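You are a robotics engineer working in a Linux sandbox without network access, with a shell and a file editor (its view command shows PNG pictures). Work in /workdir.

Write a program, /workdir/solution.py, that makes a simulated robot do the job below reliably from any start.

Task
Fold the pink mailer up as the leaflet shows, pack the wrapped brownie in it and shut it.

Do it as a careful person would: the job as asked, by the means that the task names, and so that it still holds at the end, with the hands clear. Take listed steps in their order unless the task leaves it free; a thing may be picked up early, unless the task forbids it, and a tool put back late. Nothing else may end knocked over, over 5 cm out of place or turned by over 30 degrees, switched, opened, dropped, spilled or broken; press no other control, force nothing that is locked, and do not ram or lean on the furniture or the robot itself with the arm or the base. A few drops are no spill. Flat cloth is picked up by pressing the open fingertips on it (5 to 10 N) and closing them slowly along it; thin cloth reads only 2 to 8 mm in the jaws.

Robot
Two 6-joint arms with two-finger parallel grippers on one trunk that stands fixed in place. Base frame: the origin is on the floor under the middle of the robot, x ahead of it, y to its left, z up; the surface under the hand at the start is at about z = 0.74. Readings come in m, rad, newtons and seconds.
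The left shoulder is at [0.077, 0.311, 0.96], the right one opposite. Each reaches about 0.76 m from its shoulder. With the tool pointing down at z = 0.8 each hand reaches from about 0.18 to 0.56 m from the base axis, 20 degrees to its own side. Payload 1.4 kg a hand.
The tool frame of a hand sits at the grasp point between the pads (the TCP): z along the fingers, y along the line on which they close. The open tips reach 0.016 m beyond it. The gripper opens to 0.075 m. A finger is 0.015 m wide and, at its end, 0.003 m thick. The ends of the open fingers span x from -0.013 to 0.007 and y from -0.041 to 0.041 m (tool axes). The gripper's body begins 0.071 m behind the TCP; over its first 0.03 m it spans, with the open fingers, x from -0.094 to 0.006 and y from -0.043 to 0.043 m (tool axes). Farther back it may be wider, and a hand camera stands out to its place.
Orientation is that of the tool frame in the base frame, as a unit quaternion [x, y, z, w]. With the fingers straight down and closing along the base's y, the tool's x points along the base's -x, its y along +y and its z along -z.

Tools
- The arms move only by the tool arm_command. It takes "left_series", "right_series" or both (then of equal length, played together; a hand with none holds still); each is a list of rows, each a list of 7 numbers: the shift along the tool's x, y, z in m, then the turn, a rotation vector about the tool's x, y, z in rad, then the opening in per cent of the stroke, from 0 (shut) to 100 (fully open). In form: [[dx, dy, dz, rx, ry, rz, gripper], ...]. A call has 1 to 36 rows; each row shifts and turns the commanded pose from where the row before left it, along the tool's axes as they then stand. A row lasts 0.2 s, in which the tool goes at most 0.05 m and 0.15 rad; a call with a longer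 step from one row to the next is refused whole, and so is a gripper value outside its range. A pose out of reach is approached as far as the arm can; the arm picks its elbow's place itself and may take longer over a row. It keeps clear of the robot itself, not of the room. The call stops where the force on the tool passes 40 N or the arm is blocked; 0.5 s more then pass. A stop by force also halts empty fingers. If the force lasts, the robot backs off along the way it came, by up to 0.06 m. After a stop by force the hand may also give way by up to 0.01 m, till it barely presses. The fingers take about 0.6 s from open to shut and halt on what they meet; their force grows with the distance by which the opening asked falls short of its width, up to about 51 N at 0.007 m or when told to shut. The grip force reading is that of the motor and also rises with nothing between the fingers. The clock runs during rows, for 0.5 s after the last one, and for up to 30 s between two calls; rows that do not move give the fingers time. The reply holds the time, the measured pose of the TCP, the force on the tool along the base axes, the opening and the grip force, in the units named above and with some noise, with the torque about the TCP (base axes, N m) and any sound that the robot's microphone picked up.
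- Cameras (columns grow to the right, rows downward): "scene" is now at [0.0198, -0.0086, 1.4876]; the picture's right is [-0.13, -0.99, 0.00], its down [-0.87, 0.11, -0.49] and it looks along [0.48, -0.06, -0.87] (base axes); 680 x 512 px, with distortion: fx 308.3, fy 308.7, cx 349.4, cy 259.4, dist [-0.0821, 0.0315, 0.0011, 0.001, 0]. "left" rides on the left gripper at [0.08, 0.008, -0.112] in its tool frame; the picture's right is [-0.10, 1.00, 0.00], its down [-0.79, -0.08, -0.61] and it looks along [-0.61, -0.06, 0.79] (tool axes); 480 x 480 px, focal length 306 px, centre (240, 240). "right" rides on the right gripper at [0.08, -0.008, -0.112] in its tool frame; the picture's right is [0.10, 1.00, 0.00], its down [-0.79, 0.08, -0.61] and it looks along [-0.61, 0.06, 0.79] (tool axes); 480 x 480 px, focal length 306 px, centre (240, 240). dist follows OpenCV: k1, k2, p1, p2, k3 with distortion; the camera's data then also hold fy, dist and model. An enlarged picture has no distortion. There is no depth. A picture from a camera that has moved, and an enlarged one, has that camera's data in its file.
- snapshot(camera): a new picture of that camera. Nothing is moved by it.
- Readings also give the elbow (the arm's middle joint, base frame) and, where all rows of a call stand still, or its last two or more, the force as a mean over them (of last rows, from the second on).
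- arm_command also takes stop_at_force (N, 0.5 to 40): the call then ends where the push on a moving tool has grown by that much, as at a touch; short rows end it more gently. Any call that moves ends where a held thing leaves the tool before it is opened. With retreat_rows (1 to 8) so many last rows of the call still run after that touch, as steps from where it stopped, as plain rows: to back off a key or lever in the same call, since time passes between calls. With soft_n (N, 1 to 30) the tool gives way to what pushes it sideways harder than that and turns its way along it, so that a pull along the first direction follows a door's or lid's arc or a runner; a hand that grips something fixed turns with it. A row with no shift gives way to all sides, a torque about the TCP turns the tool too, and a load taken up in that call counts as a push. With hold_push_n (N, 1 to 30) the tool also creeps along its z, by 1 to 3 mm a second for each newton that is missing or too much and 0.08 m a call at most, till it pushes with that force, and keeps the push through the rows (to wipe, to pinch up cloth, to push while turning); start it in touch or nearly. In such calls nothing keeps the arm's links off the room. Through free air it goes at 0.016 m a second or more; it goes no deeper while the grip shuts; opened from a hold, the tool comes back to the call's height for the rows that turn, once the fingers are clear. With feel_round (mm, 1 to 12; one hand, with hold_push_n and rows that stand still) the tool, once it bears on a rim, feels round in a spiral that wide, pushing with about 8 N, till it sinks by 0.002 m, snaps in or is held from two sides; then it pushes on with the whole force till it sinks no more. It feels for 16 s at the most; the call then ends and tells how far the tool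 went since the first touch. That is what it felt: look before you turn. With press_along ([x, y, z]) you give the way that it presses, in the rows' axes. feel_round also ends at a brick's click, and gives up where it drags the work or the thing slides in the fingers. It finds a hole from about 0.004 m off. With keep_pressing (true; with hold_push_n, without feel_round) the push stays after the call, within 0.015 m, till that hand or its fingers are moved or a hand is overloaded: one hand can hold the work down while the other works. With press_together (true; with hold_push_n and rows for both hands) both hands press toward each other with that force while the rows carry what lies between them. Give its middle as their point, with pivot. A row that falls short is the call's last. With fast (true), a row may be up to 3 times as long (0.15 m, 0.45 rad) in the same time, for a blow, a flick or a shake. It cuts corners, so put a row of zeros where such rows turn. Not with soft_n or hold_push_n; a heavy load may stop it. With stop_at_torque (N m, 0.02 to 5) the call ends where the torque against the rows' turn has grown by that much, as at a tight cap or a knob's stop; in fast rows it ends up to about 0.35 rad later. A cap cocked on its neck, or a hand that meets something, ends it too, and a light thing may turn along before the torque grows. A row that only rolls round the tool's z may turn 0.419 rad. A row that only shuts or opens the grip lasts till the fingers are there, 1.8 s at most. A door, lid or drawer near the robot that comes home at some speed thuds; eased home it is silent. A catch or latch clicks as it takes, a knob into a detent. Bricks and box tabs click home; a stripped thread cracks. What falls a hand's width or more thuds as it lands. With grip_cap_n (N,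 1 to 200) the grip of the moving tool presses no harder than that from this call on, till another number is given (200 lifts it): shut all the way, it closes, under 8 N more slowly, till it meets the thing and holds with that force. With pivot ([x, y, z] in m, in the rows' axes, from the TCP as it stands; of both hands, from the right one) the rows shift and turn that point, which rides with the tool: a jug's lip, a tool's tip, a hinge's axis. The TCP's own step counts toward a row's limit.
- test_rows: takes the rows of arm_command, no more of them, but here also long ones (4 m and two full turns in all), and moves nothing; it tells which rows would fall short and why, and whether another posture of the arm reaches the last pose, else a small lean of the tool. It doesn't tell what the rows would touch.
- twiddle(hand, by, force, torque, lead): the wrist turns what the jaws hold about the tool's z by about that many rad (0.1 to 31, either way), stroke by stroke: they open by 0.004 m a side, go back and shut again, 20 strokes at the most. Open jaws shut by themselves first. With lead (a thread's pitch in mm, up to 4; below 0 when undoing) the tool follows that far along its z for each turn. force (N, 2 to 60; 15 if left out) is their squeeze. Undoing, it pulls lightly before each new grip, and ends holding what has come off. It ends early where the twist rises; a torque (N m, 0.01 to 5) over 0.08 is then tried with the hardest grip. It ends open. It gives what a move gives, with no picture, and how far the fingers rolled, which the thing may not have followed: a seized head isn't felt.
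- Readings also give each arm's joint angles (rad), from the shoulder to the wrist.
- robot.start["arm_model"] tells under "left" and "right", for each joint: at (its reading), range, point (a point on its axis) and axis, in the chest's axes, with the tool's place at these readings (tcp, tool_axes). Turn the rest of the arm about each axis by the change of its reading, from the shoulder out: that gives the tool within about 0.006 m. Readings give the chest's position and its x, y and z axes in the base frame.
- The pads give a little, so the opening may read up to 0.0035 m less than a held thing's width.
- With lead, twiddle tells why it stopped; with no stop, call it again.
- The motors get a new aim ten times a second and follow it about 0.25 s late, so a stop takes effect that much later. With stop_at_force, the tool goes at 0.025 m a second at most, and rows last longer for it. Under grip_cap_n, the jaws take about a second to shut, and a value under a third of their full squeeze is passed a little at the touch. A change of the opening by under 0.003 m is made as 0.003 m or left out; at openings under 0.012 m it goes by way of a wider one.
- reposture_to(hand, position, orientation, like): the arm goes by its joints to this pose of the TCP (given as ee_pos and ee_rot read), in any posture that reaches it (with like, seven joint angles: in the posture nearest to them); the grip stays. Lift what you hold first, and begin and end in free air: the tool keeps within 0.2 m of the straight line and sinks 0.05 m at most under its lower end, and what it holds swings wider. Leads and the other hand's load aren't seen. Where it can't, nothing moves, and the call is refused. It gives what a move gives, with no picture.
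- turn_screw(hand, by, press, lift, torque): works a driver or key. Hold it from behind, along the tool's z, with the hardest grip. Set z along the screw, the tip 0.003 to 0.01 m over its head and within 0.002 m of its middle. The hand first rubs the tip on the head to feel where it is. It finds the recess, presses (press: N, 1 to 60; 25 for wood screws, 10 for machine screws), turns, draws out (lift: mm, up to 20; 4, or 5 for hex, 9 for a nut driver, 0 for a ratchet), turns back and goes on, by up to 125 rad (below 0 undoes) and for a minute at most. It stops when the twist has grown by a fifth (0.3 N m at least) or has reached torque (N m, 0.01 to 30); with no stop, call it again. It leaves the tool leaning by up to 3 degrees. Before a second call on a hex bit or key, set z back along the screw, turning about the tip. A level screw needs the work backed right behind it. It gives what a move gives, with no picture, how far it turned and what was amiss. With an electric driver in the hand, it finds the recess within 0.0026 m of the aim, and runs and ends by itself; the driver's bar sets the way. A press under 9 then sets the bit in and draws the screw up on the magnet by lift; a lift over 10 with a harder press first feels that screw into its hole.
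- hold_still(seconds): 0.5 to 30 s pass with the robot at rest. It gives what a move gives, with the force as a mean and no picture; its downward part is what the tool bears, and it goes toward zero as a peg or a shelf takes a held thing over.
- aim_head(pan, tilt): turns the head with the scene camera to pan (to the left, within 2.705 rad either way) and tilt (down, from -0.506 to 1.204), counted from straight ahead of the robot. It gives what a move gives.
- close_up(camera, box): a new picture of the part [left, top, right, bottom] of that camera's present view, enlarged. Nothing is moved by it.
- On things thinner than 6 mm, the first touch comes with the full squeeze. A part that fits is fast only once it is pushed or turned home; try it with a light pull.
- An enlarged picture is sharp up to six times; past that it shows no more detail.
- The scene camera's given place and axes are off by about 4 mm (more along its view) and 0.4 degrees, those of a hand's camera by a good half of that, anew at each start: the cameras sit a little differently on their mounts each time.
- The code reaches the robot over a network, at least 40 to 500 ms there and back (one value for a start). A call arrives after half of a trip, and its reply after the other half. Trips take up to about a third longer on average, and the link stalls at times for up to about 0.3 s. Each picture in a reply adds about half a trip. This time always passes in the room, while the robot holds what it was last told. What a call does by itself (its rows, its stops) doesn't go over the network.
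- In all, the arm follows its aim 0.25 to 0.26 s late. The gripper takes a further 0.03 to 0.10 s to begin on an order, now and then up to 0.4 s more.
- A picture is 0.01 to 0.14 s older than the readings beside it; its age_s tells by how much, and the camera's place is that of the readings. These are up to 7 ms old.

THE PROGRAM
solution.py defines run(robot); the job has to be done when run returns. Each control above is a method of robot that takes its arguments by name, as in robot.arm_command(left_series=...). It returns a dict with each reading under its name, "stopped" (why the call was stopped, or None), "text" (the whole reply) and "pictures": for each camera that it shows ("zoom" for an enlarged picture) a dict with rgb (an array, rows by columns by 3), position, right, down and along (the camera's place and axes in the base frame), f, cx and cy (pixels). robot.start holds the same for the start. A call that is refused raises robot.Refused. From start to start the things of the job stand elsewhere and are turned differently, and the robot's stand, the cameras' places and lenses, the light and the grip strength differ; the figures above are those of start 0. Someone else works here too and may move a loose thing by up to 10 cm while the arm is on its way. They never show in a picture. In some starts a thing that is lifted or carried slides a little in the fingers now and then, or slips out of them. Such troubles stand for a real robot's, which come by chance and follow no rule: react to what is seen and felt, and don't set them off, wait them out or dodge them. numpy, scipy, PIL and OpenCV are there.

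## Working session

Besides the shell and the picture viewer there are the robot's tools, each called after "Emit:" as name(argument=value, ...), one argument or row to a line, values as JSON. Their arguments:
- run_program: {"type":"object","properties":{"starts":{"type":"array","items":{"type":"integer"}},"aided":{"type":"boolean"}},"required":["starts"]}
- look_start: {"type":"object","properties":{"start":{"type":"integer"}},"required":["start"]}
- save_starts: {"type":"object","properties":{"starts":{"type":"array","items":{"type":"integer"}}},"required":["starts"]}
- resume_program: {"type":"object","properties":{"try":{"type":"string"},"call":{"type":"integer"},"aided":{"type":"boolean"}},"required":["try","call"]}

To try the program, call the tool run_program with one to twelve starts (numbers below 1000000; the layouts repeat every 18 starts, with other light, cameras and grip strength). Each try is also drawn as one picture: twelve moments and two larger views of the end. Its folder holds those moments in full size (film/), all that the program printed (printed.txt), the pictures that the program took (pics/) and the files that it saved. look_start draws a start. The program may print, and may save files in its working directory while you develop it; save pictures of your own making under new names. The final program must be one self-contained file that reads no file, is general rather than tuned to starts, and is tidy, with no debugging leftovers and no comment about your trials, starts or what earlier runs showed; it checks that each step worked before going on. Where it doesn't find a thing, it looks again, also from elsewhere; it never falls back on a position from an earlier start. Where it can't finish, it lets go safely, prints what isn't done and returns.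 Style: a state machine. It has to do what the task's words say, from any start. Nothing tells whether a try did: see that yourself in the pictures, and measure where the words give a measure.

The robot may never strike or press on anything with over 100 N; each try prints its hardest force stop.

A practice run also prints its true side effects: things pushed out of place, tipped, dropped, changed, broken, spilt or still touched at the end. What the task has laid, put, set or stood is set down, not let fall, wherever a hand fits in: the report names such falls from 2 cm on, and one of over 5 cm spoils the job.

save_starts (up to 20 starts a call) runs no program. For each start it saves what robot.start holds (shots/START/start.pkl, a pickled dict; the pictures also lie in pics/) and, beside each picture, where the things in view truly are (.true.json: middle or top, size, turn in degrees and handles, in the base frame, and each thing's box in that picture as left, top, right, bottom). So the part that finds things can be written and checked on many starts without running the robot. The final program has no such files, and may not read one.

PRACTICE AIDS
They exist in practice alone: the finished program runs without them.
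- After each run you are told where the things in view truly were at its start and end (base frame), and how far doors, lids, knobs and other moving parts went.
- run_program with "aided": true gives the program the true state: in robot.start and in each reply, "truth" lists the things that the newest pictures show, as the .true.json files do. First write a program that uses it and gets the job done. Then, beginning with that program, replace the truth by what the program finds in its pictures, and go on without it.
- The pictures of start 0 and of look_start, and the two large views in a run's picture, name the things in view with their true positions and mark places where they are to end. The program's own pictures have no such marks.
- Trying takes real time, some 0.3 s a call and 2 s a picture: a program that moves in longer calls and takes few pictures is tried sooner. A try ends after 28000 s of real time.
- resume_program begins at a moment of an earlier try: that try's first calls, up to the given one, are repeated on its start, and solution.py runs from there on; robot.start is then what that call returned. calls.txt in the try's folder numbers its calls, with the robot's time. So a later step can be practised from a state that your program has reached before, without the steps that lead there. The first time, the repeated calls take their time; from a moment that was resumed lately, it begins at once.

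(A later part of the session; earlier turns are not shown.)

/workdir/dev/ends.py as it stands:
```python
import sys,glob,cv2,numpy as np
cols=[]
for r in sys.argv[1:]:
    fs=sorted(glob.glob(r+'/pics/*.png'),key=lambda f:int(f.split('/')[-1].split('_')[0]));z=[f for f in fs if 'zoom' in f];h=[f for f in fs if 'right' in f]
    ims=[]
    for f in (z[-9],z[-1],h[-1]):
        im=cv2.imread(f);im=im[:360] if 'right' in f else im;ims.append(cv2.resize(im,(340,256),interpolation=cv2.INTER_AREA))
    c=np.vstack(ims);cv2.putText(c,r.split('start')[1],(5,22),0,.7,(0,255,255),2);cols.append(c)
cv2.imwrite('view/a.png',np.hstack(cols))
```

Emit:
run_program(
  starts=[136,141,122,124,126,127],
)

```text
start 136: the program ran to its end; ended at 1086 s after 441 calls; force stops 1, the hardest at 40 N; side effects: none; picture: runs/118_start136/film.png
truly, at the start (base frame, m): pink mailer middle [0.364, 0.242, 0.741], turned -61.0 degrees; wrapped brownie middle [0.493, -0.058, 0.754], turned 177.0 degrees; pink mailer inside top [0.367, 0.243, 0.743], turned -61.0 degrees; pink mailer left outer wall middle [0.306, 0.344, 0.741], turned to -0.0 degrees (shut 90.0, open 0.0); pink mailer left wall top middle [0.29, 0.372, 0.741], turned to 0.0 degrees (shut 90.0, open 0.0); pink mailer left front ear middle [0.237, 0.296, 0.741], turned to -0.0 degrees (shut 90.0, open 0.0); pink mailer left inner wall middle [0.275, 0.4, 0.741], turned to 0.0 degrees (shut 90.0, open 0.0); pink mailer left back ear middle [0.383, 0.378, 0.741], turned to 0.0 degrees (shut 90.0, open 0.0); pink mailer front wall middle [0.29, 0.2, 0.741], turned to 0.0 degrees (shut 90.0, open 0.0); pink mailer back wall middle [0.439, 0.284, 0.741], turned to -0.0 degrees (shut 90.0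, open 0.0); pink mailer left lid wing middle [0.464, 0.411, 0.741], turned to 0.0 degrees (shut 90.0, open 0.0); pink mailer lid middle [0.512, 0.325, 0.741], turned to -0.0 degrees (shut 90.0, open 0.0); pink mailer right front ear middle [0.345, 0.105, 0.741], turned to -0.0 degrees (shut 90.0, open 0.0); pink mailer right outer wall middle [0.422, 0.139, 0.741], turned to -0.0 degrees (shut 90.0, open 0.0); pink mailer right back ear middle [0.491, 0.187, 0.741], turned to 0.0 degrees (shut 90.0, open 0.0); pink mailer right wall top middle [0.438, 0.111, 0.741], turned to 0.0 degrees (shut 90.0, open 0.0)
truly, at the end (base frame, m): pink mailer middle [0.404, -0.007, 0.741], turned -85.0 degrees; wrapped brownie middle [0.409, 0.0, 0.757], turned 90.0 degrees; pink mailer inside top [0.408, -0.007, 0.743], turned -85.0 degrees; pink mailer right wall top middle [0.411, -0.092, 0.8], turned to 86.6 degrees (shut 90.0, open 0.0); pink mailer right front ear middle [0.379, -0.095, 0.769], turned to 89.5 degrees (shut 90.0, open 0.0); pink mailer left wall top middle [0.396, 0.078, 0.8], turned to 87.3 degrees (shut 90.0, open 0.0); pink mailer left front ear middle [0.364, 0.075, 0.769], turned to 89.5 degrees (shut 90.0, open 0.0); pink mailer right outer wall middle [0.411, -0.095, 0.771], turned to 89.5 degrees (shut 90.0, open 0.0); pink mailer left outer wall middle [0.396, 0.081, 0.771], turned to 89.5 degrees (shut 90.0, open 0.0); pink mailer right inner wall middle [0.411, -0.088, 0.771], turned to 92.7 degrees (shut 90.0, open 0.0); pink mailer left inner wall middle [0.397, 0.074, 0.771], turned to 92.0 degrees (shut 90.0, open 0.0); pink mailer right lid wing middle [0.411, -0.079, 0.776], turned to 103.2 degrees (shut 90.0, open 0.0); pink mailer left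 lid wing middle [0.398, 0.065, 0.776], turned to 103.3 degrees (shut 90.0, open 0.0); pink mailer left back ear middle [0.427, 0.08, 0.769], turned to 89.5 degrees (shut 90.0, open 0.0); pink mailer right back ear middle [0.442, -0.089, 0.769], turned to 89.5 degrees (shut 90.0, open 0.0); pink mailer front wall middle [0.347, -0.012, 0.77], turned to 89.4 degrees (shut 90.0, open 0.0)
truly, parts that move: pink mailer left outer wall turns from 90 (shut) to 0 (open) degrees: -0 at the start, -0.1 to 90.5 on the way, 89.5 at the end; pink mailer left wall top turns from 90 (shut) to 0 (open) degrees: 0 at the start, 0 to 98.4 on the way, 87.3 at the end; pink mailer left front ear turns from 90 (shut) to 0 (open) degrees: -0 at the start, -0 to 172 on the way, 89.5 at the end; pink mailer left inner wall turns from 90 (shut) to 0 (open) degrees: 0 at the start, -0.1 to 108.3 on the way, 92 at the end; pink mailer left back ear turns from 90 (shut) to 0 (open) degrees: 0 at the start, -46.2 to 160.5 on the way, 89.5 at the end; pink mailer front wall turns from 90 (shut) to 0 (open) degrees: 0 at the start, 0 to 89.6 on the way, 89.4 at the end; pink mailer back wall turns from 90 (shut) to 0 (open) degrees: -0 at the start, -0.1 to 154 on the way, 90.9 at the end; pink mailer left lid wing turns from 90 (shut) to 0 (open) degrees: 0 at the start, -13.4 to 172 on the way, 103.3 at the end
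raise_front: the arms were stopped in row 7 (left hand): the force on the tool passed its limit at 40 N (the readings are from after the stop); the commanded pose is now the measured one
The brownie is packed and the mailer is shut.

start 141: the program ran to its end; ended at 1174 s after 446 calls; force stops 0; side effects: none; picture: runs/118_start141/film.png
truly, at the start (base frame, m): pink mailer middle [0.415, 0.213, 0.741], turned -74.0 degrees; wrapped brownie middle [0.461, -0.103, 0.754], turned -77.0 degrees; pink mailer inside top [0.419, 0.214, 0.743], turned -74.0 degrees; pink mailer left front ear middle [0.303, 0.295, 0.741], turned to -0.0 degrees (shut 90.0, open 0.0); pink mailer front wall middle [0.333, 0.189, 0.741], turned to 0.0 degrees (shut 90.0, open 0.0); pink mailer left outer wall middle [0.382, 0.326, 0.741], turned to -0.0 degrees (shut 90.0, open 0.0); pink mailer left wall top middle [0.372, 0.357, 0.741], turned to 0.0 degrees (shut 90.0, open 0.0); pink mailer left inner wall middle [0.363, 0.387, 0.741], turned to 0.0 degrees (shut 90.0, open 0.0); pink mailer right front ear middle [0.365, 0.084, 0.741], turned to -0.0 degrees (shut 90.0, open 0.0); pink mailer left back ear middle [0.464, 0.342, 0.741], turned to 0.0 degrees (shut 90.0, open 0.0); pink mailer back wall middle [0.497, 0.237, 0.741], turned to -0.0 degrees (shut 90.0, open 0.0); pink mailer right outer wall middle [0.448, 0.1, 0.741], turned to -0.0 degrees (shut 90.0, open 0.0); pink mailer right wall top middle [0.457, 0.069, 0.741], turned to 0.0 degrees (shut 90.0, open 0.0); pink mailer right back ear middle [0.526, 0.131, 0.741], turned to 0.0 degrees (shut 90.0, open 0.0); pink mailer right inner wall middle [0.466, 0.039, 0.741], turned to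 0.0 degrees (shut 90.0, open 0.0); pink mailer left lid wing middle [0.55, 0.355, 0.741], turned to 0.0 degrees (shut 90.0, open 0.0)
truly, at the end (base frame, m): pink mailer middle [0.409, -0.008, 0.741], turned -86.0 degrees; pink mailer inside top [0.413, -0.007, 0.743], turned -86.0 degrees; pink mailer right wall top middle [0.414, -0.093, 0.8], turned to 83.9 degrees (shut 90.0, open 0.0); pink mailer right front ear middle [0.382, -0.095, 0.769], turned to 89.5 degrees (shut 90.0, open 0.0); pink mailer left wall top middle [0.403, 0.077, 0.8], turned to 83.5 degrees (shut 90.0, open 0.0); pink mailer left front ear middle [0.372, 0.075, 0.769], turned to 89.5 degrees (shut 90.0, open 0.0); pink mailer right outer wall middle [0.414, -0.096, 0.771], turned to 89.5 degrees (shut 90.0, open 0.0); pink mailer left outer wall middle [0.403, 0.081, 0.771], turned to 89.6 degrees (shut 90.0, open 0.0); pink mailer right inner wall middle [0.414, -0.089, 0.772], turned to 95.4 degrees (shut 90.0, open 0.0); pink mailer left inner wall middle [0.404, 0.074, 0.772], turned to 95.8 degrees (shut 90.0, open 0.0); pink mailer right lid wing middle [0.414, -0.08, 0.776], turned to 103.2 degrees (shut 90.0, open 0.0); pink mailer left lid wing middle [0.405, 0.064, 0.776], turned to 103.2 degrees (shut 90.0, open 0.0); pink mailer right back ear middle [0.445, -0.091, 0.769], turned to 89.5 degrees (shut 90.0, open 0.0); pink mailer left back ear middle [0.435, 0.079, 0.769], turned to 89.5 degrees (shut 90.0, open 0.0); pink mailer front wall middle [0.352, -0.011, 0.77], turned to 89.3 degrees (shut 90.0, open 0.0); pink mailer tuck flap middle [0.355, -0.011, 0.769], turned to 88.0 degrees (shut 90.0, open 0.0)
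truly, parts that move: pink mailer left front ear turns from 90 (shut) to 0 (open) degrees: -0 at the start, -0 to 171.8 on the way, 89.5 at the end; pink mailer front wall turns from 90 (shut) to 0 (open) degrees: 0 at the start, 0 to 90 on the way, 89.3 at the end; pink mailer left outer wall turns from 90 (shut) to 0 (open) degrees: -0 at the start, -0.1 to 90.5 on the way, 89.6 at the end; pink mailer left wall top turns from 90 (shut) to 0 (open) degrees: 0 at the start, 0 to 99.4 on the way, 83.5 at the end; pink mailer left inner wall turns from 90 (shut) to 0 (open) degrees: 0 at the start, -0.1 to 109.2 on the way, 95.8 at the end; pink mailer right front ear turns from 90 (shut) to 0 (open) degrees: -0 at the start, -0 to 172 on the way, 89.5 at the end; pink mailer left back ear turns from 90 (shut) to 0 (open) degrees: 0 at the start, -43.3 to 166.1 on the way, 89.5 at the end; pink mailer back wall turns from 90 (shut) to 0 (open) degrees: -0 at the start, -0.1 to 153 on the way, 90.9 at the end
fold_tuck: the tuck did not fold
The brownie is packed and the mailer is shut.

start 122: the program ran to its end; ended at 1055 s after 408 calls; force stops 0; side effects: none; picture: runs/118_start122/film.png
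truly, at the start (base frame, m): pink mailer middle [0.389, 0.278, 0.741], turned -121.0 degrees; wrapped brownie middle [0.266, -0.038, 0.754], turned 8.0 degrees; pink mailer inside top [0.392, 0.276, 0.743], turned -121.0 degrees; pink mailer right inner wall middle [0.296, 0.122, 0.741], turned to 0.0 degrees (shut 90.0, open 0.0); pink mailer right wall top middle [0.312, 0.149, 0.741], turned to 0.0 degrees (shut 90.0, open 0.0); pink mailer front wall middle [0.315, 0.322, 0.741], turned to 0.0 degrees (shut 90.0, open 0.0); pink mailer right outer wall middle [0.329, 0.177, 0.741], turned to -0.0 degrees (shut 90.0, open 0.0); pink mailer right front ear middle [0.26, 0.227, 0.741], turned to -0.0 degrees (shut 90.0, open 0.0); pink mailer right back ear middle [0.405, 0.141, 0.741], turned to 0.0 degrees (shut 90.0, open 0.0); pink mailer left front ear middle [0.372, 0.416, 0.741], turned to -0.0 degrees (shut 90.0, open 0.0); pink mailer right lid wing middle [0.485, 0.107, 0.741], turned to 0.0 degrees (shut 90.0, open 0.0); pink mailer left outer wall middle [0.449, 0.379, 0.741], turned to -0.0 degrees (shut 90.0, open 0.0); pink mailer left wall top middle [0.465, 0.407, 0.741], turned to 0.0 degrees (shut 90.0, open 0.0); pink mailer back wall middle [0.462, 0.234, 0.741], turned to -0.0 degrees (shut 90.0, open 0.0); pink mailer left inner wall middle [0.481, 0.434, 0.741], turned to 0.0 degrees (shut 90.0, open 0.0); pink mailer left back ear middle [0.517, 0.33, 0.741], turned to 0.0 degrees (shut 90.0, open 0.0)
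truly, at the end (base frame, m): pink mailer middle [0.398, 0.001, 0.741], turned -85.0 degrees; pink mailer inside top [0.402, 0.001, 0.743], turned -85.0 degrees; pink mailer right wall top middle [0.406, -0.084, 0.8], turned to 86.3 degrees (shut 90.0, open 0.0); pink mailer right front ear middle [0.374, -0.087, 0.769], turned to 89.5 degrees (shut 90.0, open 0.0); pink mailer left wall top middle [0.39, 0.086, 0.8], turned to 85.4 degrees (shut 90.0, open 0.0); pink mailer right outer wall middle [0.406, -0.087, 0.771], turned to 89.5 degrees (shut 90.0, open 0.0); pink mailer right inner wall middle [0.406, -0.08, 0.771], turned to 93.0 degrees (shut 90.0, open 0.0); pink mailer left front ear middle [0.358, 0.083, 0.769], turned to 89.5 degrees (shut 90.0, open 0.0); pink mailer right lid wing middle [0.405, -0.071, 0.776], turned to 103.2 degrees (shut 90.0, open 0.0); pink mailer left outer wall middle [0.39, 0.089, 0.771], turned to 89.5 degrees (shut 90.0, open 0.0); pink mailer left inner wall middle [0.39, 0.082, 0.772], turned to 93.9 degrees (shut 90.0, open 0.0); pink mailer left lid wing middle [0.392, 0.073, 0.776], turned to 103.2 degrees (shut 90.0, open 0.0); pink mailer left back ear middle [0.421, 0.089, 0.769], turned to 89.5 degrees (shut 90.0, open 0.0); pink mailer front wall middle [0.341, -0.004, 0.77], turned to 89.3 degrees (shut 90.0, open 0.0); pink mailer tuck flap middle [0.344, -0.004, 0.769], turned to 88.0 degrees (shut 90.0, open 0.0); pink mailer lid middle [0.399, 0.001, 0.797], turned to 91.5 degrees (shut 90.0, open 0.0)
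truly, parts that move: pink mailer right inner wall turns from 90 (shut) to 0 (open) degrees: 0 at the start, 0 to 108.1 on the way, 93 at the end; pink mailer right wall top turns from 90 (shut) to 0 (open) degrees: 0 at the start, 0 to 99.1 on the way, 86.3 at the end; pink mailer front wall turns from 90 (shut) to 0 (open) degrees: 0 at the start, 0 to 92.4 on the way, 89.3 at the end; pink mailer right outer wall turns from 90 (shut) to 0 (open) degrees: -0 at the start, -0.1 to 90.5 on the way, 89.5 at the end; pink mailer right front ear turns from 90 (shut) to 0 (open) degrees: -0 at the start, -0 to 172 on the way, 89.5 at the end; pink mailer right back ear turns from 90 (shut) to 0 (open) degrees: 0 at the start, -48.1 to 164.1 on the way, 89.5 at the end; pink mailer left front ear turns from 90 (shut) to 0 (open) degrees: -0 at the start, -0.1 to 172 on the way, 89.5 at the end; pink mailer right lid wing turns from 90 (shut) to 0 (open) degrees: 0 at the start, 0 to 172 on the way, 103.2 at the end
The brownie is packed and the mailer is shut.

start 124: the program ran to its end; ended at 1012 s after 380 calls; force stops 0; side effects: none; picture: runs/118_start124/film.png
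truly, at the start (base frame, m): pink mailer middle [0.38, 0.103, 0.741], turned -54.0 degrees; wrapped brownie middle [0.266, -0.247, 0.754], turned -98.0 degrees; pink mailer inside top [0.383, 0.105, 0.743], turned -54.0 degrees; pink mailer right front ear middle [0.376, -0.036, 0.741], turned to -0.0 degrees (shut 90.0, open 0.0); pink mailer left outer wall middle [0.311, 0.198, 0.741], turned to -0.0 degrees (shut 90.0, open 0.0); pink mailer left front ear middle [0.247, 0.143, 0.741], turned to -0.0 degrees (shut 90.0, open 0.0); pink mailer left wall top middle [0.292, 0.224, 0.741], turned to 0.0 degrees (shut 90.0, open 0.0); pink mailer front wall middle [0.311, 0.053, 0.741], turned to 0.0 degrees (shut 90.0, open 0.0); pink mailer left inner wall middle [0.274, 0.25, 0.741], turned to 0.0 degrees (shut 90.0, open 0.0); pink mailer right outer wall middle [0.448, 0.007, 0.741], turned to -0.0 degrees (shut 90.0, open 0.0); pink mailer right wall top middle [0.467, -0.019, 0.741], turned to 0.0 degrees (shut 90.0, open 0.0); pink mailer right inner wall middle [0.486, -0.045, 0.741], turned to 0.0 degrees (shut 90.0, open 0.0); pink mailer left back ear middle [0.384, 0.241, 0.741], turned to 0.0 degrees (shut 90.0, open 0.0); pink mailer back wall middle [0.449, 0.153, 0.741], turned to -0.0 degrees (shut 90.0, open 0.0); pink mailer left lid wing middle [0.461, 0.282, 0.741], turned to 0.0 degrees (shut 90.0, open 0.0); pink mailer right back ear middle [0.512, 0.063, 0.741], turned to 0.0 degrees (shut 90.0, open 0.0)
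truly, at the end (base frame, m): pink mailer middle [0.406, -0.004, 0.741], turned -85.0 degrees; wrapped brownie middle [0.417, -0.001, 0.757], turned -88.0 degrees; pink mailer inside top [0.41, -0.003, 0.743], turned -85.0 degrees; pink mailer right wall top middle [0.414, -0.088, 0.8], turned to 88.0 degrees (shut 90.0, open 0.0); pink mailer right front ear middle [0.382, -0.091, 0.769], turned to 89.5 degrees (shut 90.0, open 0.0); pink mailer left wall top middle [0.398, 0.081, 0.8], turned to 87.4 degrees (shut 90.0, open 0.0); pink mailer left front ear middle [0.367, 0.078, 0.769], turned to 89.5 degrees (shut 90.0, open 0.0); pink mailer right outer wall middle [0.415, -0.092, 0.771], turned to 89.5 degrees (shut 90.0, open 0.0); pink mailer left outer wall middle [0.398, 0.085, 0.771], turned to 89.5 degrees (shut 90.0, open 0.0); pink mailer right inner wall middle [0.414, -0.085, 0.771], turned to 91.3 degrees (shut 90.0, open 0.0); pink mailer left inner wall middle [0.399, 0.077, 0.771], turned to 91.9 degrees (shut 90.0, open 0.0); pink mailer right lid wing middle [0.414, -0.075, 0.776], turned to 103.0 degrees (shut 90.0, open 0.0); pink mailer left lid wing middle [0.4, 0.068, 0.776], turned to 103.1 degrees (shut 90.0, open 0.0); pink mailer left back ear middle [0.429, 0.084, 0.769], turned to 89.5 degrees (shut 90.0, open 0.0); pink mailer right back ear middle [0.445, -0.085, 0.769], turned to 89.5 degrees (shut 90.0, open 0.0); pink mailer front wall middle [0.35, -0.009, 0.77], turned to 89.3 degrees (shut 90.0, open 0.0)
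truly, parts that move: pink mailer right front ear turns from 90 (shut) to 0 (open) degrees: -0 at the start, -0 to 172 on the way, 89.5 at the end; pink mailer left outer wall turns from 90 (shut) to 0 (open) degrees: -0 at the start, -0.1 to 90.5 on the way, 89.5 at the end; pink mailer left front ear turns from 90 (shut) to 0 (open) degrees: -0 at the start, -0 to 171.5 on the way, 89.5 at the end; pink mailer left wall top turns from 90 (shut) to 0 (open) degrees: 0 at the start, 0 to 99.1 on the way, 87.4 at the end; pink mailer front wall turns from 90 (shut) to 0 (open) degrees: 0 at the start, 0 to 89.6 on the way, 89.3 at the end; pink mailer left inner wall turns from 90 (shut) to 0 (open) degrees: 0 at the start, 0 to 107.6 on the way, 91.9 at the end; pink mailer right outer wall turns from 90 (shut) to 0 (open) degrees: -0 at the start, -0.1 to 90.5 on the way, 89.5 at the end; pink mailer right wall top turns from 90 (shut) to 0 (open) degrees: 0 at the start, 0 to 99.3 on the way, 88 at the end
The brownie is packed and the mailer is shut.

start 126: the program ran to its end; ended at 1021 s after 400 calls; force stops 0; side effects: none; picture: runs/118_start126/film.png
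truly, at the start (base frame, m): pink mailer middle [0.442, 0.072, 0.741], turned -61.0 degrees; wrapped brownie middle [0.462, -0.224, 0.754], turned -48.0 degrees; pink mailer inside top [0.445, 0.074, 0.743], turned -61.0 degrees; pink mailer left front ear middle [0.315, 0.128, 0.741], turned to -0.0 degrees (shut 90.0, open 0.0); pink mailer left outer wall middle [0.385, 0.175, 0.741], turned to -0.0 degrees (shut 90.0, open 0.0); pink mailer left wall top middle [0.37, 0.203, 0.741], turned to 0.0 degrees (shut 90.0, open 0.0); pink mailer front wall middle [0.367, 0.031, 0.741], turned to 0.0 degrees (shut 90.0, open 0.0); pink mailer left inner wall middle [0.354, 0.231, 0.741], turned to 0.0 degrees (shut 90.0, open 0.0); pink mailer left back ear middle [0.463, 0.209, 0.741], turned to 0.0 degrees (shut 90.0, open 0.0); pink mailer back wall middle [0.517, 0.113, 0.741], turned to -0.0 degrees (shut 90.0, open 0.0); pink mailer right front ear middle [0.421, -0.065, 0.741], turned to -0.0 degrees (shut 90.0, open 0.0); pink mailer right outer wall middle [0.498, -0.031, 0.741], turned to -0.0 degrees (shut 90.0, open 0.0); pink mailer left lid wing middle [0.544, 0.24, 0.741], turned to 0.0 degrees (shut 90.0, open 0.0); pink mailer right wall top middle [0.514, -0.059, 0.741], turned to 0.0 degrees (shut 90.0, open 0.0); pink mailer right back ear middle [0.568, 0.016, 0.741], turned to 0.0 degrees (shut 90.0, open 0.0); pink mailer lid middle [0.59, 0.154, 0.741], turned to -0.0 degrees (shut 90.0, open 0.0)
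truly, at the end (base frame, m): pink mailer middle [0.398, -0.009, 0.741], turned -86.0 degrees; wrapped brownie middle [0.408, -0.01, 0.757], turned -90.0 degrees; pink mailer inside top [0.402, -0.008, 0.743], turned -86.0 degrees; pink mailer right wall top middle [0.405, -0.094, 0.8], turned to 85.5 degrees (shut 90.0, open 0.0); pink mailer right front ear middle [0.373, -0.096, 0.769], turned to 89.5 degrees (shut 90.0, open 0.0); pink mailer left wall top middle [0.392, 0.076, 0.8], turned to 85.6 degrees (shut 90.0, open 0.0); pink mailer left front ear middle [0.36, 0.074, 0.769], turned to 89.5 degrees (shut 90.0, open 0.0); pink mailer right outer wall middle [0.405, -0.097, 0.771], turned to 89.5 degrees (shut 90.0, open 0.0); pink mailer left outer wall middle [0.391, 0.08, 0.771], turned to 89.5 degrees (shut 90.0, open 0.0); pink mailer right inner wall middle [0.404, -0.09, 0.772], turned to 93.8 degrees (shut 90.0, open 0.0); pink mailer left inner wall middle [0.392, 0.073, 0.772], turned to 93.6 degrees (shut 90.0, open 0.0); pink mailer right lid wing middle [0.404, -0.08, 0.776], turned to 103.2 degrees (shut 90.0, open 0.0); pink mailer left lid wing middle [0.393, 0.063, 0.776], turned to 103.2 degrees (shut 90.0, open 0.0); pink mailer left back ear middle [0.423, 0.079, 0.769], turned to 89.5 degrees (shut 90.0, open 0.0); pink mailer right back ear middle [0.436, -0.091, 0.769], turned to 89.5 degrees (shut 90.0, open 0.0); pink mailer front wall middle [0.341, -0.013, 0.77], turned to 89.3 degrees (shut 90.0, open 0.0)
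truly, parts that move: pink mailer left front ear turns from 90 (shut) to 0 (open) degrees: -0 at the start, -0 to 171.7 on the way, 89.5 at the end; pink mailer left outer wall turns from 90 (shut) to 0 (open) degrees: -0 at the start, -0.1 to 90.5 on the way, 89.5 at the end; pink mailer left wall top turns from 90 (shut) to 0 (open) degrees: 0 at the start, 0 to 99.3 on the way, 85.6 at the end; pink mailer front wall turns from 90 (shut) to 0 (open) degrees: 0 at the start, 0 to 89.7 on the way, 89.3 at the end; pink mailer left inner wall turns from 90 (shut) to 0 (open) degrees: 0 at the start, 0 to 107.3 on the way, 93.6 at the end; pink mailer left back ear turns from 90 (shut) to 0 (open) degrees: 0 at the start, -45.4 to 167.5 on the way, 89.5 at the end; pink mailer back wall turns from 90 (shut) to 0 (open) degrees: -0 at the start, -0.1 to 153.6 on the way, 90.9 at the end; pink mailer right front ear turns from 90 (shut) to 0 (open) degrees: -0 at the start, -0 to 172 on the way, 89.5 at the end
The brownie is packed and the mailer is shut.

start 127: the program ran to its end; ended at 1106 s after 395 calls; force stops 0; side effects: none; picture: runs/118_start127/film.png
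truly, at the start (base frame, m): pink mailer middle [0.492, 0.169, 0.741], turned -133.0 degrees; wrapped brownie middle [0.389, -0.106, 0.754], turned 154.0 degrees; pink mailer inside top [0.494, 0.167, 0.743], turned -133.0 degrees; pink mailer right inner wall middle [0.367, 0.037, 0.741], turned to 0.0 degrees (shut 90.0, open 0.0); pink mailer right wall top middle [0.389, 0.06, 0.741], turned to 0.0 degrees (shut 90.0, open 0.0); pink mailer right front ear middle [0.355, 0.147, 0.741], turned to -0.0 degrees (shut 90.0, open 0.0); pink mailer front wall middle [0.43, 0.228, 0.741], turned to 0.0 degrees (shut 90.0, open 0.0); pink mailer right outer wall middle [0.411, 0.084, 0.741], turned to -0.0 degrees (shut 90.0, open 0.0); pink mailer right back ear middle [0.477, 0.032, 0.741], turned to 0.0 degrees (shut 90.0, open 0.0); pink mailer right lid wing middle [0.548, -0.019, 0.741], turned to 0.0 degrees (shut 90.0, open 0.0); pink mailer left front ear middle [0.506, 0.307, 0.741], turned to -0.0 degrees (shut 90.0, open 0.0); pink mailer left outer wall middle [0.572, 0.255, 0.741], turned to -0.0 degrees (shut 90.0, open 0.0); pink mailer back wall middle [0.554, 0.111, 0.741], turned to -0.0 degrees (shut 90.0, open 0.0); pink mailer left wall top middle [0.594, 0.278, 0.741], turned to 0.0 degrees (shut 90.0, open 0.0); pink mailer lid middle [0.615, 0.053, 0.741], turned to -0.0 degrees (shut 90.0, open 0.0); pink mailer left inner wall middle [0.616, 0.301, 0.741], turned to 0.0 degrees (shut 90.0, open 0.0)
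truly, at the end (base frame, m): pink mailer middle [0.407, -0.012, 0.741], turned -86.0 degrees; wrapped brownie middle [0.415, -0.015, 0.757], turned 88.0 degrees; pink mailer inside top [0.411, -0.012, 0.743], turned -86.0 degrees; pink mailer right wall top middle [0.413, -0.097, 0.8], turned to 83.8 degrees (shut 90.0, open 0.0); pink mailer right front ear middle [0.381, -0.1, 0.769], turned to 89.5 degrees (shut 90.0, open 0.0); pink mailer left wall top middle [0.401, 0.073, 0.8], turned to 82.6 degrees (shut 90.0, open 0.0); pink mailer left front ear middle [0.369, 0.07, 0.769], turned to 89.5 degrees (shut 90.0, open 0.0); pink mailer right outer wall middle [0.413, -0.101, 0.771], turned to 89.5 degrees (shut 90.0, open 0.0); pink mailer left outer wall middle [0.401, 0.076, 0.771], turned to 89.6 degrees (shut 90.0, open 0.0); pink mailer right inner wall middle [0.413, -0.094, 0.772], turned to 95.5 degrees (shut 90.0, open 0.0); pink mailer left inner wall middle [0.401, 0.069, 0.772], turned to 96.6 degrees (shut 90.0, open 0.0); pink mailer right lid wing middle [0.413, -0.084, 0.776], turned to 103.2 degrees (shut 90.0, open 0.0); pink mailer left lid wing middle [0.402, 0.06, 0.776], turned to 103.2 degrees (shut 90.0, open 0.0); pink mailer front wall middle [0.35, -0.016, 0.77], turned to 89.3 degrees (shut 90.0, open 0.0); pink mailer tuck flap middle [0.353, -0.016, 0.769], turned to 88.0 degrees (shut 90.0, open 0.0); pink mailer lid middle [0.408, -0.012, 0.797], turned to 91.5 degrees (shut 90.0, open 0.0)
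truly, parts that move: pink mailer right inner wall turns from 90 (shut) to 0 (open) degrees: 0 at the start, 0 to 109.1 on the way, 95.5 at the end; pink mailer right wall top turns from 90 (shut) to 0 (open) degrees: 0 at the start, 0 to 99.1 on the way, 83.8 at the end; pink mailer right front ear turns from 90 (shut) to 0 (open) degrees: -0 at the start, -0 to 171.9 on the way, 89.5 at the end; pink mailer front wall turns from 90 (shut) to 0 (open) degrees: 0 at the start, 0 to 89.6 on the way, 89.3 at the end; pink mailer right outer wall turns from 90 (shut) to 0 (open) degrees: -0 at the start, -0.1 to 90.5 on the way, 89.5 at the end; pink mailer right back ear turns from 90 (shut) to 0 (open) degrees: 0 at the start, -47.7 to 162.9 on the way, 89.5 at the end; pink mailer right lid wing turns from 90 (shut) to 0 (open) degrees: 0 at the start, 0 to 172 on the way, 103.2 at the end; pink mailer left front ear turns from 90 (shut) to 0 (open) degrees: -0 at the start, -0.1 to 169.7 on the way, 89.5 at the end
The brownie is packed and the mailer is shut.
```

```bash
cd /workdir && python3 dev/ends.py runs/118_start136 runs/118_start141 runs/118_start122 runs/118_start124 runs/118_start126 runs/118_start127
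```

```text
(no output)
```

View /workdir/view/a.png

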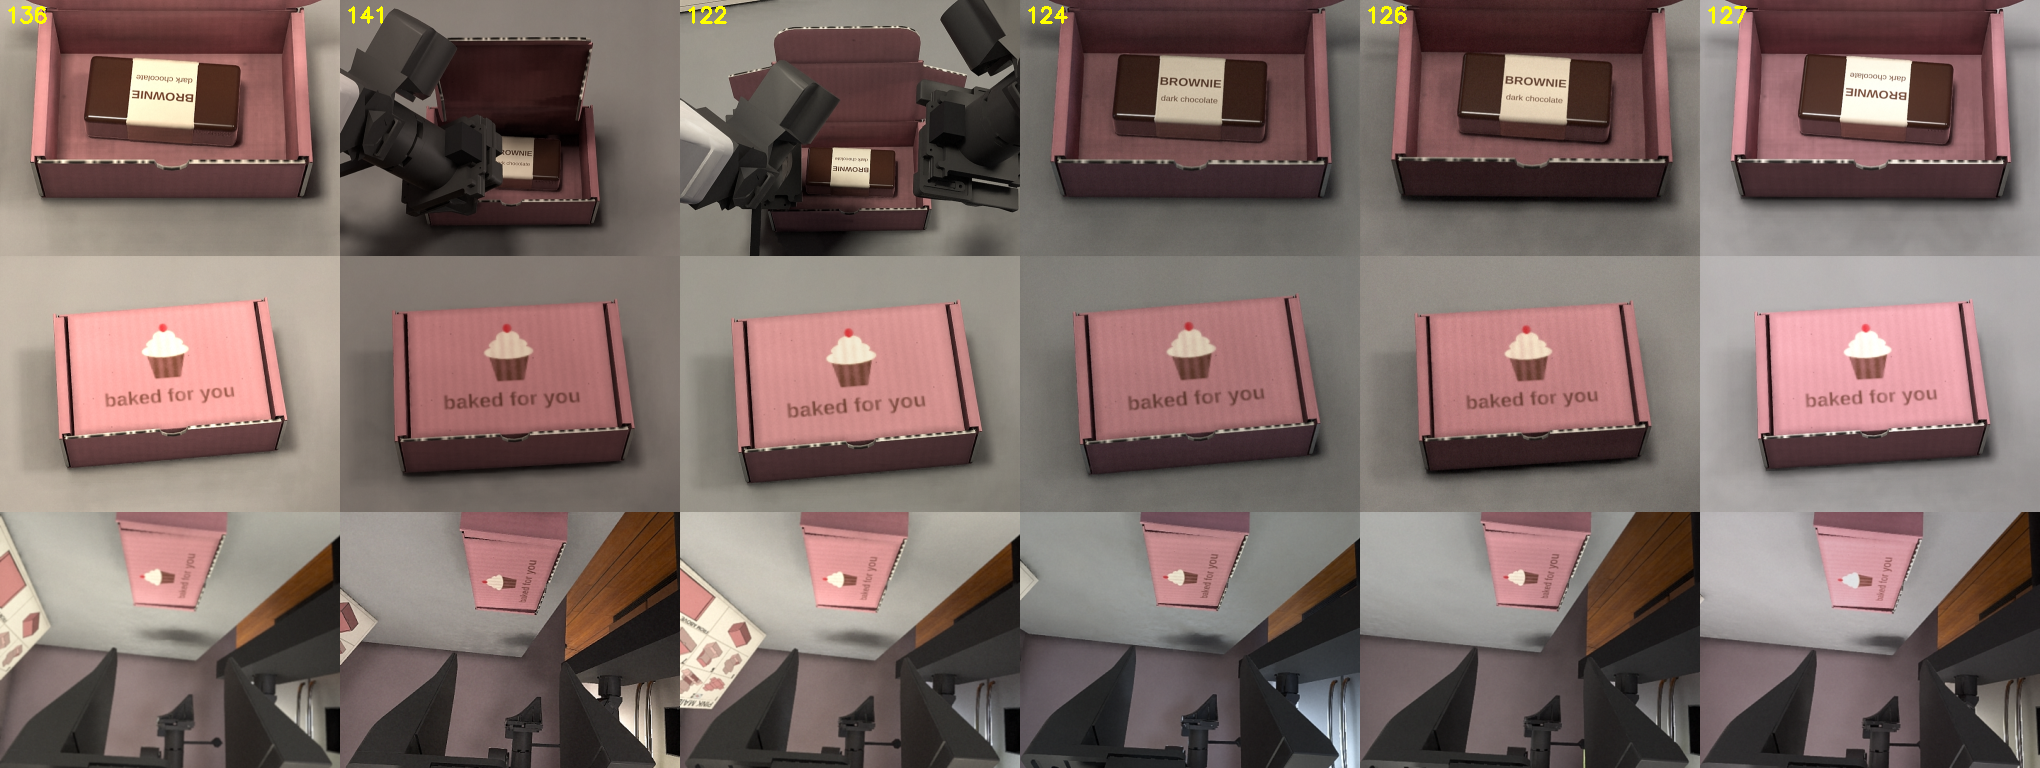

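```bash
cd /workdir && cat src/a_base.py | head -40; python3 - <<'EOF'
import ast,re
s=open('/workdir/solution.py').read();t=ast.parse(s)
names=set()
for n in ast.walk(t):
    if isinstance(n,(ast.FunctionDef,ast.ClassDef)):names.add(n.name)
    if isinstance(n,ast.Name) and isinstance(n.ctx,ast.Store):names.add(n.id)
    if isinstance(n,ast.Attribute) and isinstance(n.ctx,ast.Store):names.add(n.attr)
    if isinstance(n,ast.alias):names.add(n.asname or n.name)
print([n for n in names if len(re.findall(r'\b'+re.escape(n)+r'\b',s))<2])
print(max(map(len,s.split('\n'))), re.findall(r'open\(|pickle|truth|imwrite|[sS]tart \d+',s))
EOF
ls runs/118_start136 runs/118_start136/film; sed -n '1,3p' runs/118_start136/calls.txt; grep -n -i "stop" runs/118_start136/calls.txt runs/116_start119/calls.txt | head; grep -n reposture runs/118_start136/calls.txt runs/116_start119/calls.txt | head; sed -n 160,200p runs/118_start136/calls.txt | tr '\n' ';'
```

```text
"""Fold the pink mailer up, pack the wrapped brownie in it and shut it.

The scene camera fits a hinged model of the mailer to its pictures, which tells where the mailer lies and how far
each crease is folded. Each arm is calibrated by its own camera's views of the flat blank. Then one hand holds the
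card while the other folds it, in the leaflet's order. The state machine is the class Job, at the end of the file.
"""

import itertools
import re

import cv2
import numpy as np
from scipy.optimize import least_squares
from scipy.spatial.transform import Rotation

MM = 0.001
DEG = np.pi / 180
X, Y, Z = np.eye(3)


class Trouble(Exception):
    """A step cannot be finished."""


def require(condition, trouble):
    if not condition:
        raise Trouble(trouble)


# ---------------------------------------------------------------- geometry

def unit(v):
    v = np.asarray(v, float)
    return v / np.linalg.norm(v)


def rot(v):
    return cv2.Rodrigues(np.asarray(v, float))[0]


['__getitem__']
139 []
runs/118_start136:
calls.txt
film
film.png
pics
printed.txt
solution.py

runs/118_start136/film:
00_0s.png
01_26s.png
02_64s.png
03_106s.png
04_170s.png
05_250s.png
06_394s.png
07_544s.png
08_722s.png
09_844s.png
10_938s.png
11_1086s.png
1 1.8 s arm_command
2 3.2 s aim_head
3 3.3 s snapshot
runs/118_start136/calls.txt:187:187 490.6 s reposture_to
runs/118_start136/calls.txt:207:207 529.5 s reposture_to
runs/118_start136/calls.txt:312:312 812.2 s reposture_to
runs/118_start136/calls.txt:348:348 891.3 s reposture_to
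runs/118_start136/calls.txt:373:373 935.7 s reposture_to
runs/116_start119/calls.txt:195:195 477.5 s reposture_to
runs/116_start119/calls.txt:216:216 515.7 s reposture_to
runs/116_start119/calls.txt:318:318 778.4 s reposture_to
runs/116_start119/calls.txt:349:349 847.8 s reposture_to
runs/116_start119/calls.txt:372:372 891.1 s reposture_to
160 422.6 s arm_command;161 425.6 s arm_command;162 427.2 s arm_command;163 429.8 s arm_command;164 432.3 s arm_command;165 435.1 s arm_command;166 437.4 s arm_command;167 437.5 s close_up;168 441.8 s arm_command;169 445.6 s arm_command;170 448.1 s arm_command;171 450.4 s arm_command;172 451.9 s arm_command;173 453.2 s arm_command;174 454.6 s arm_command;175 456.6 s arm_command;176 461.3 s arm_command;177 462.5 s arm_command;178 463.7 s arm_command;179 465.6 s arm_command;180 470.5 s arm_command;181 470.6 s close_up;182 475.2 s close_up;183 480.0 s close_up;184 485.3 s close_up;185 488.2 s snapshot;186 488.5 s close_up;187 490.6 s reposture_to;188 495.3 s arm_command;189 496.5 s arm_command;190 497.7 s arm_command;191 497.8 s snapshot;192 500.9 s arm_command;193 504.3 s arm_command;194 506.0 s arm_command;195 507.6 s arm_command;196 508.8 s arm_command;197 510.1 s arm_command;198 511.4 s arm_command;199 513.0 s arm_command;200 515.0 s arm_command;
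```

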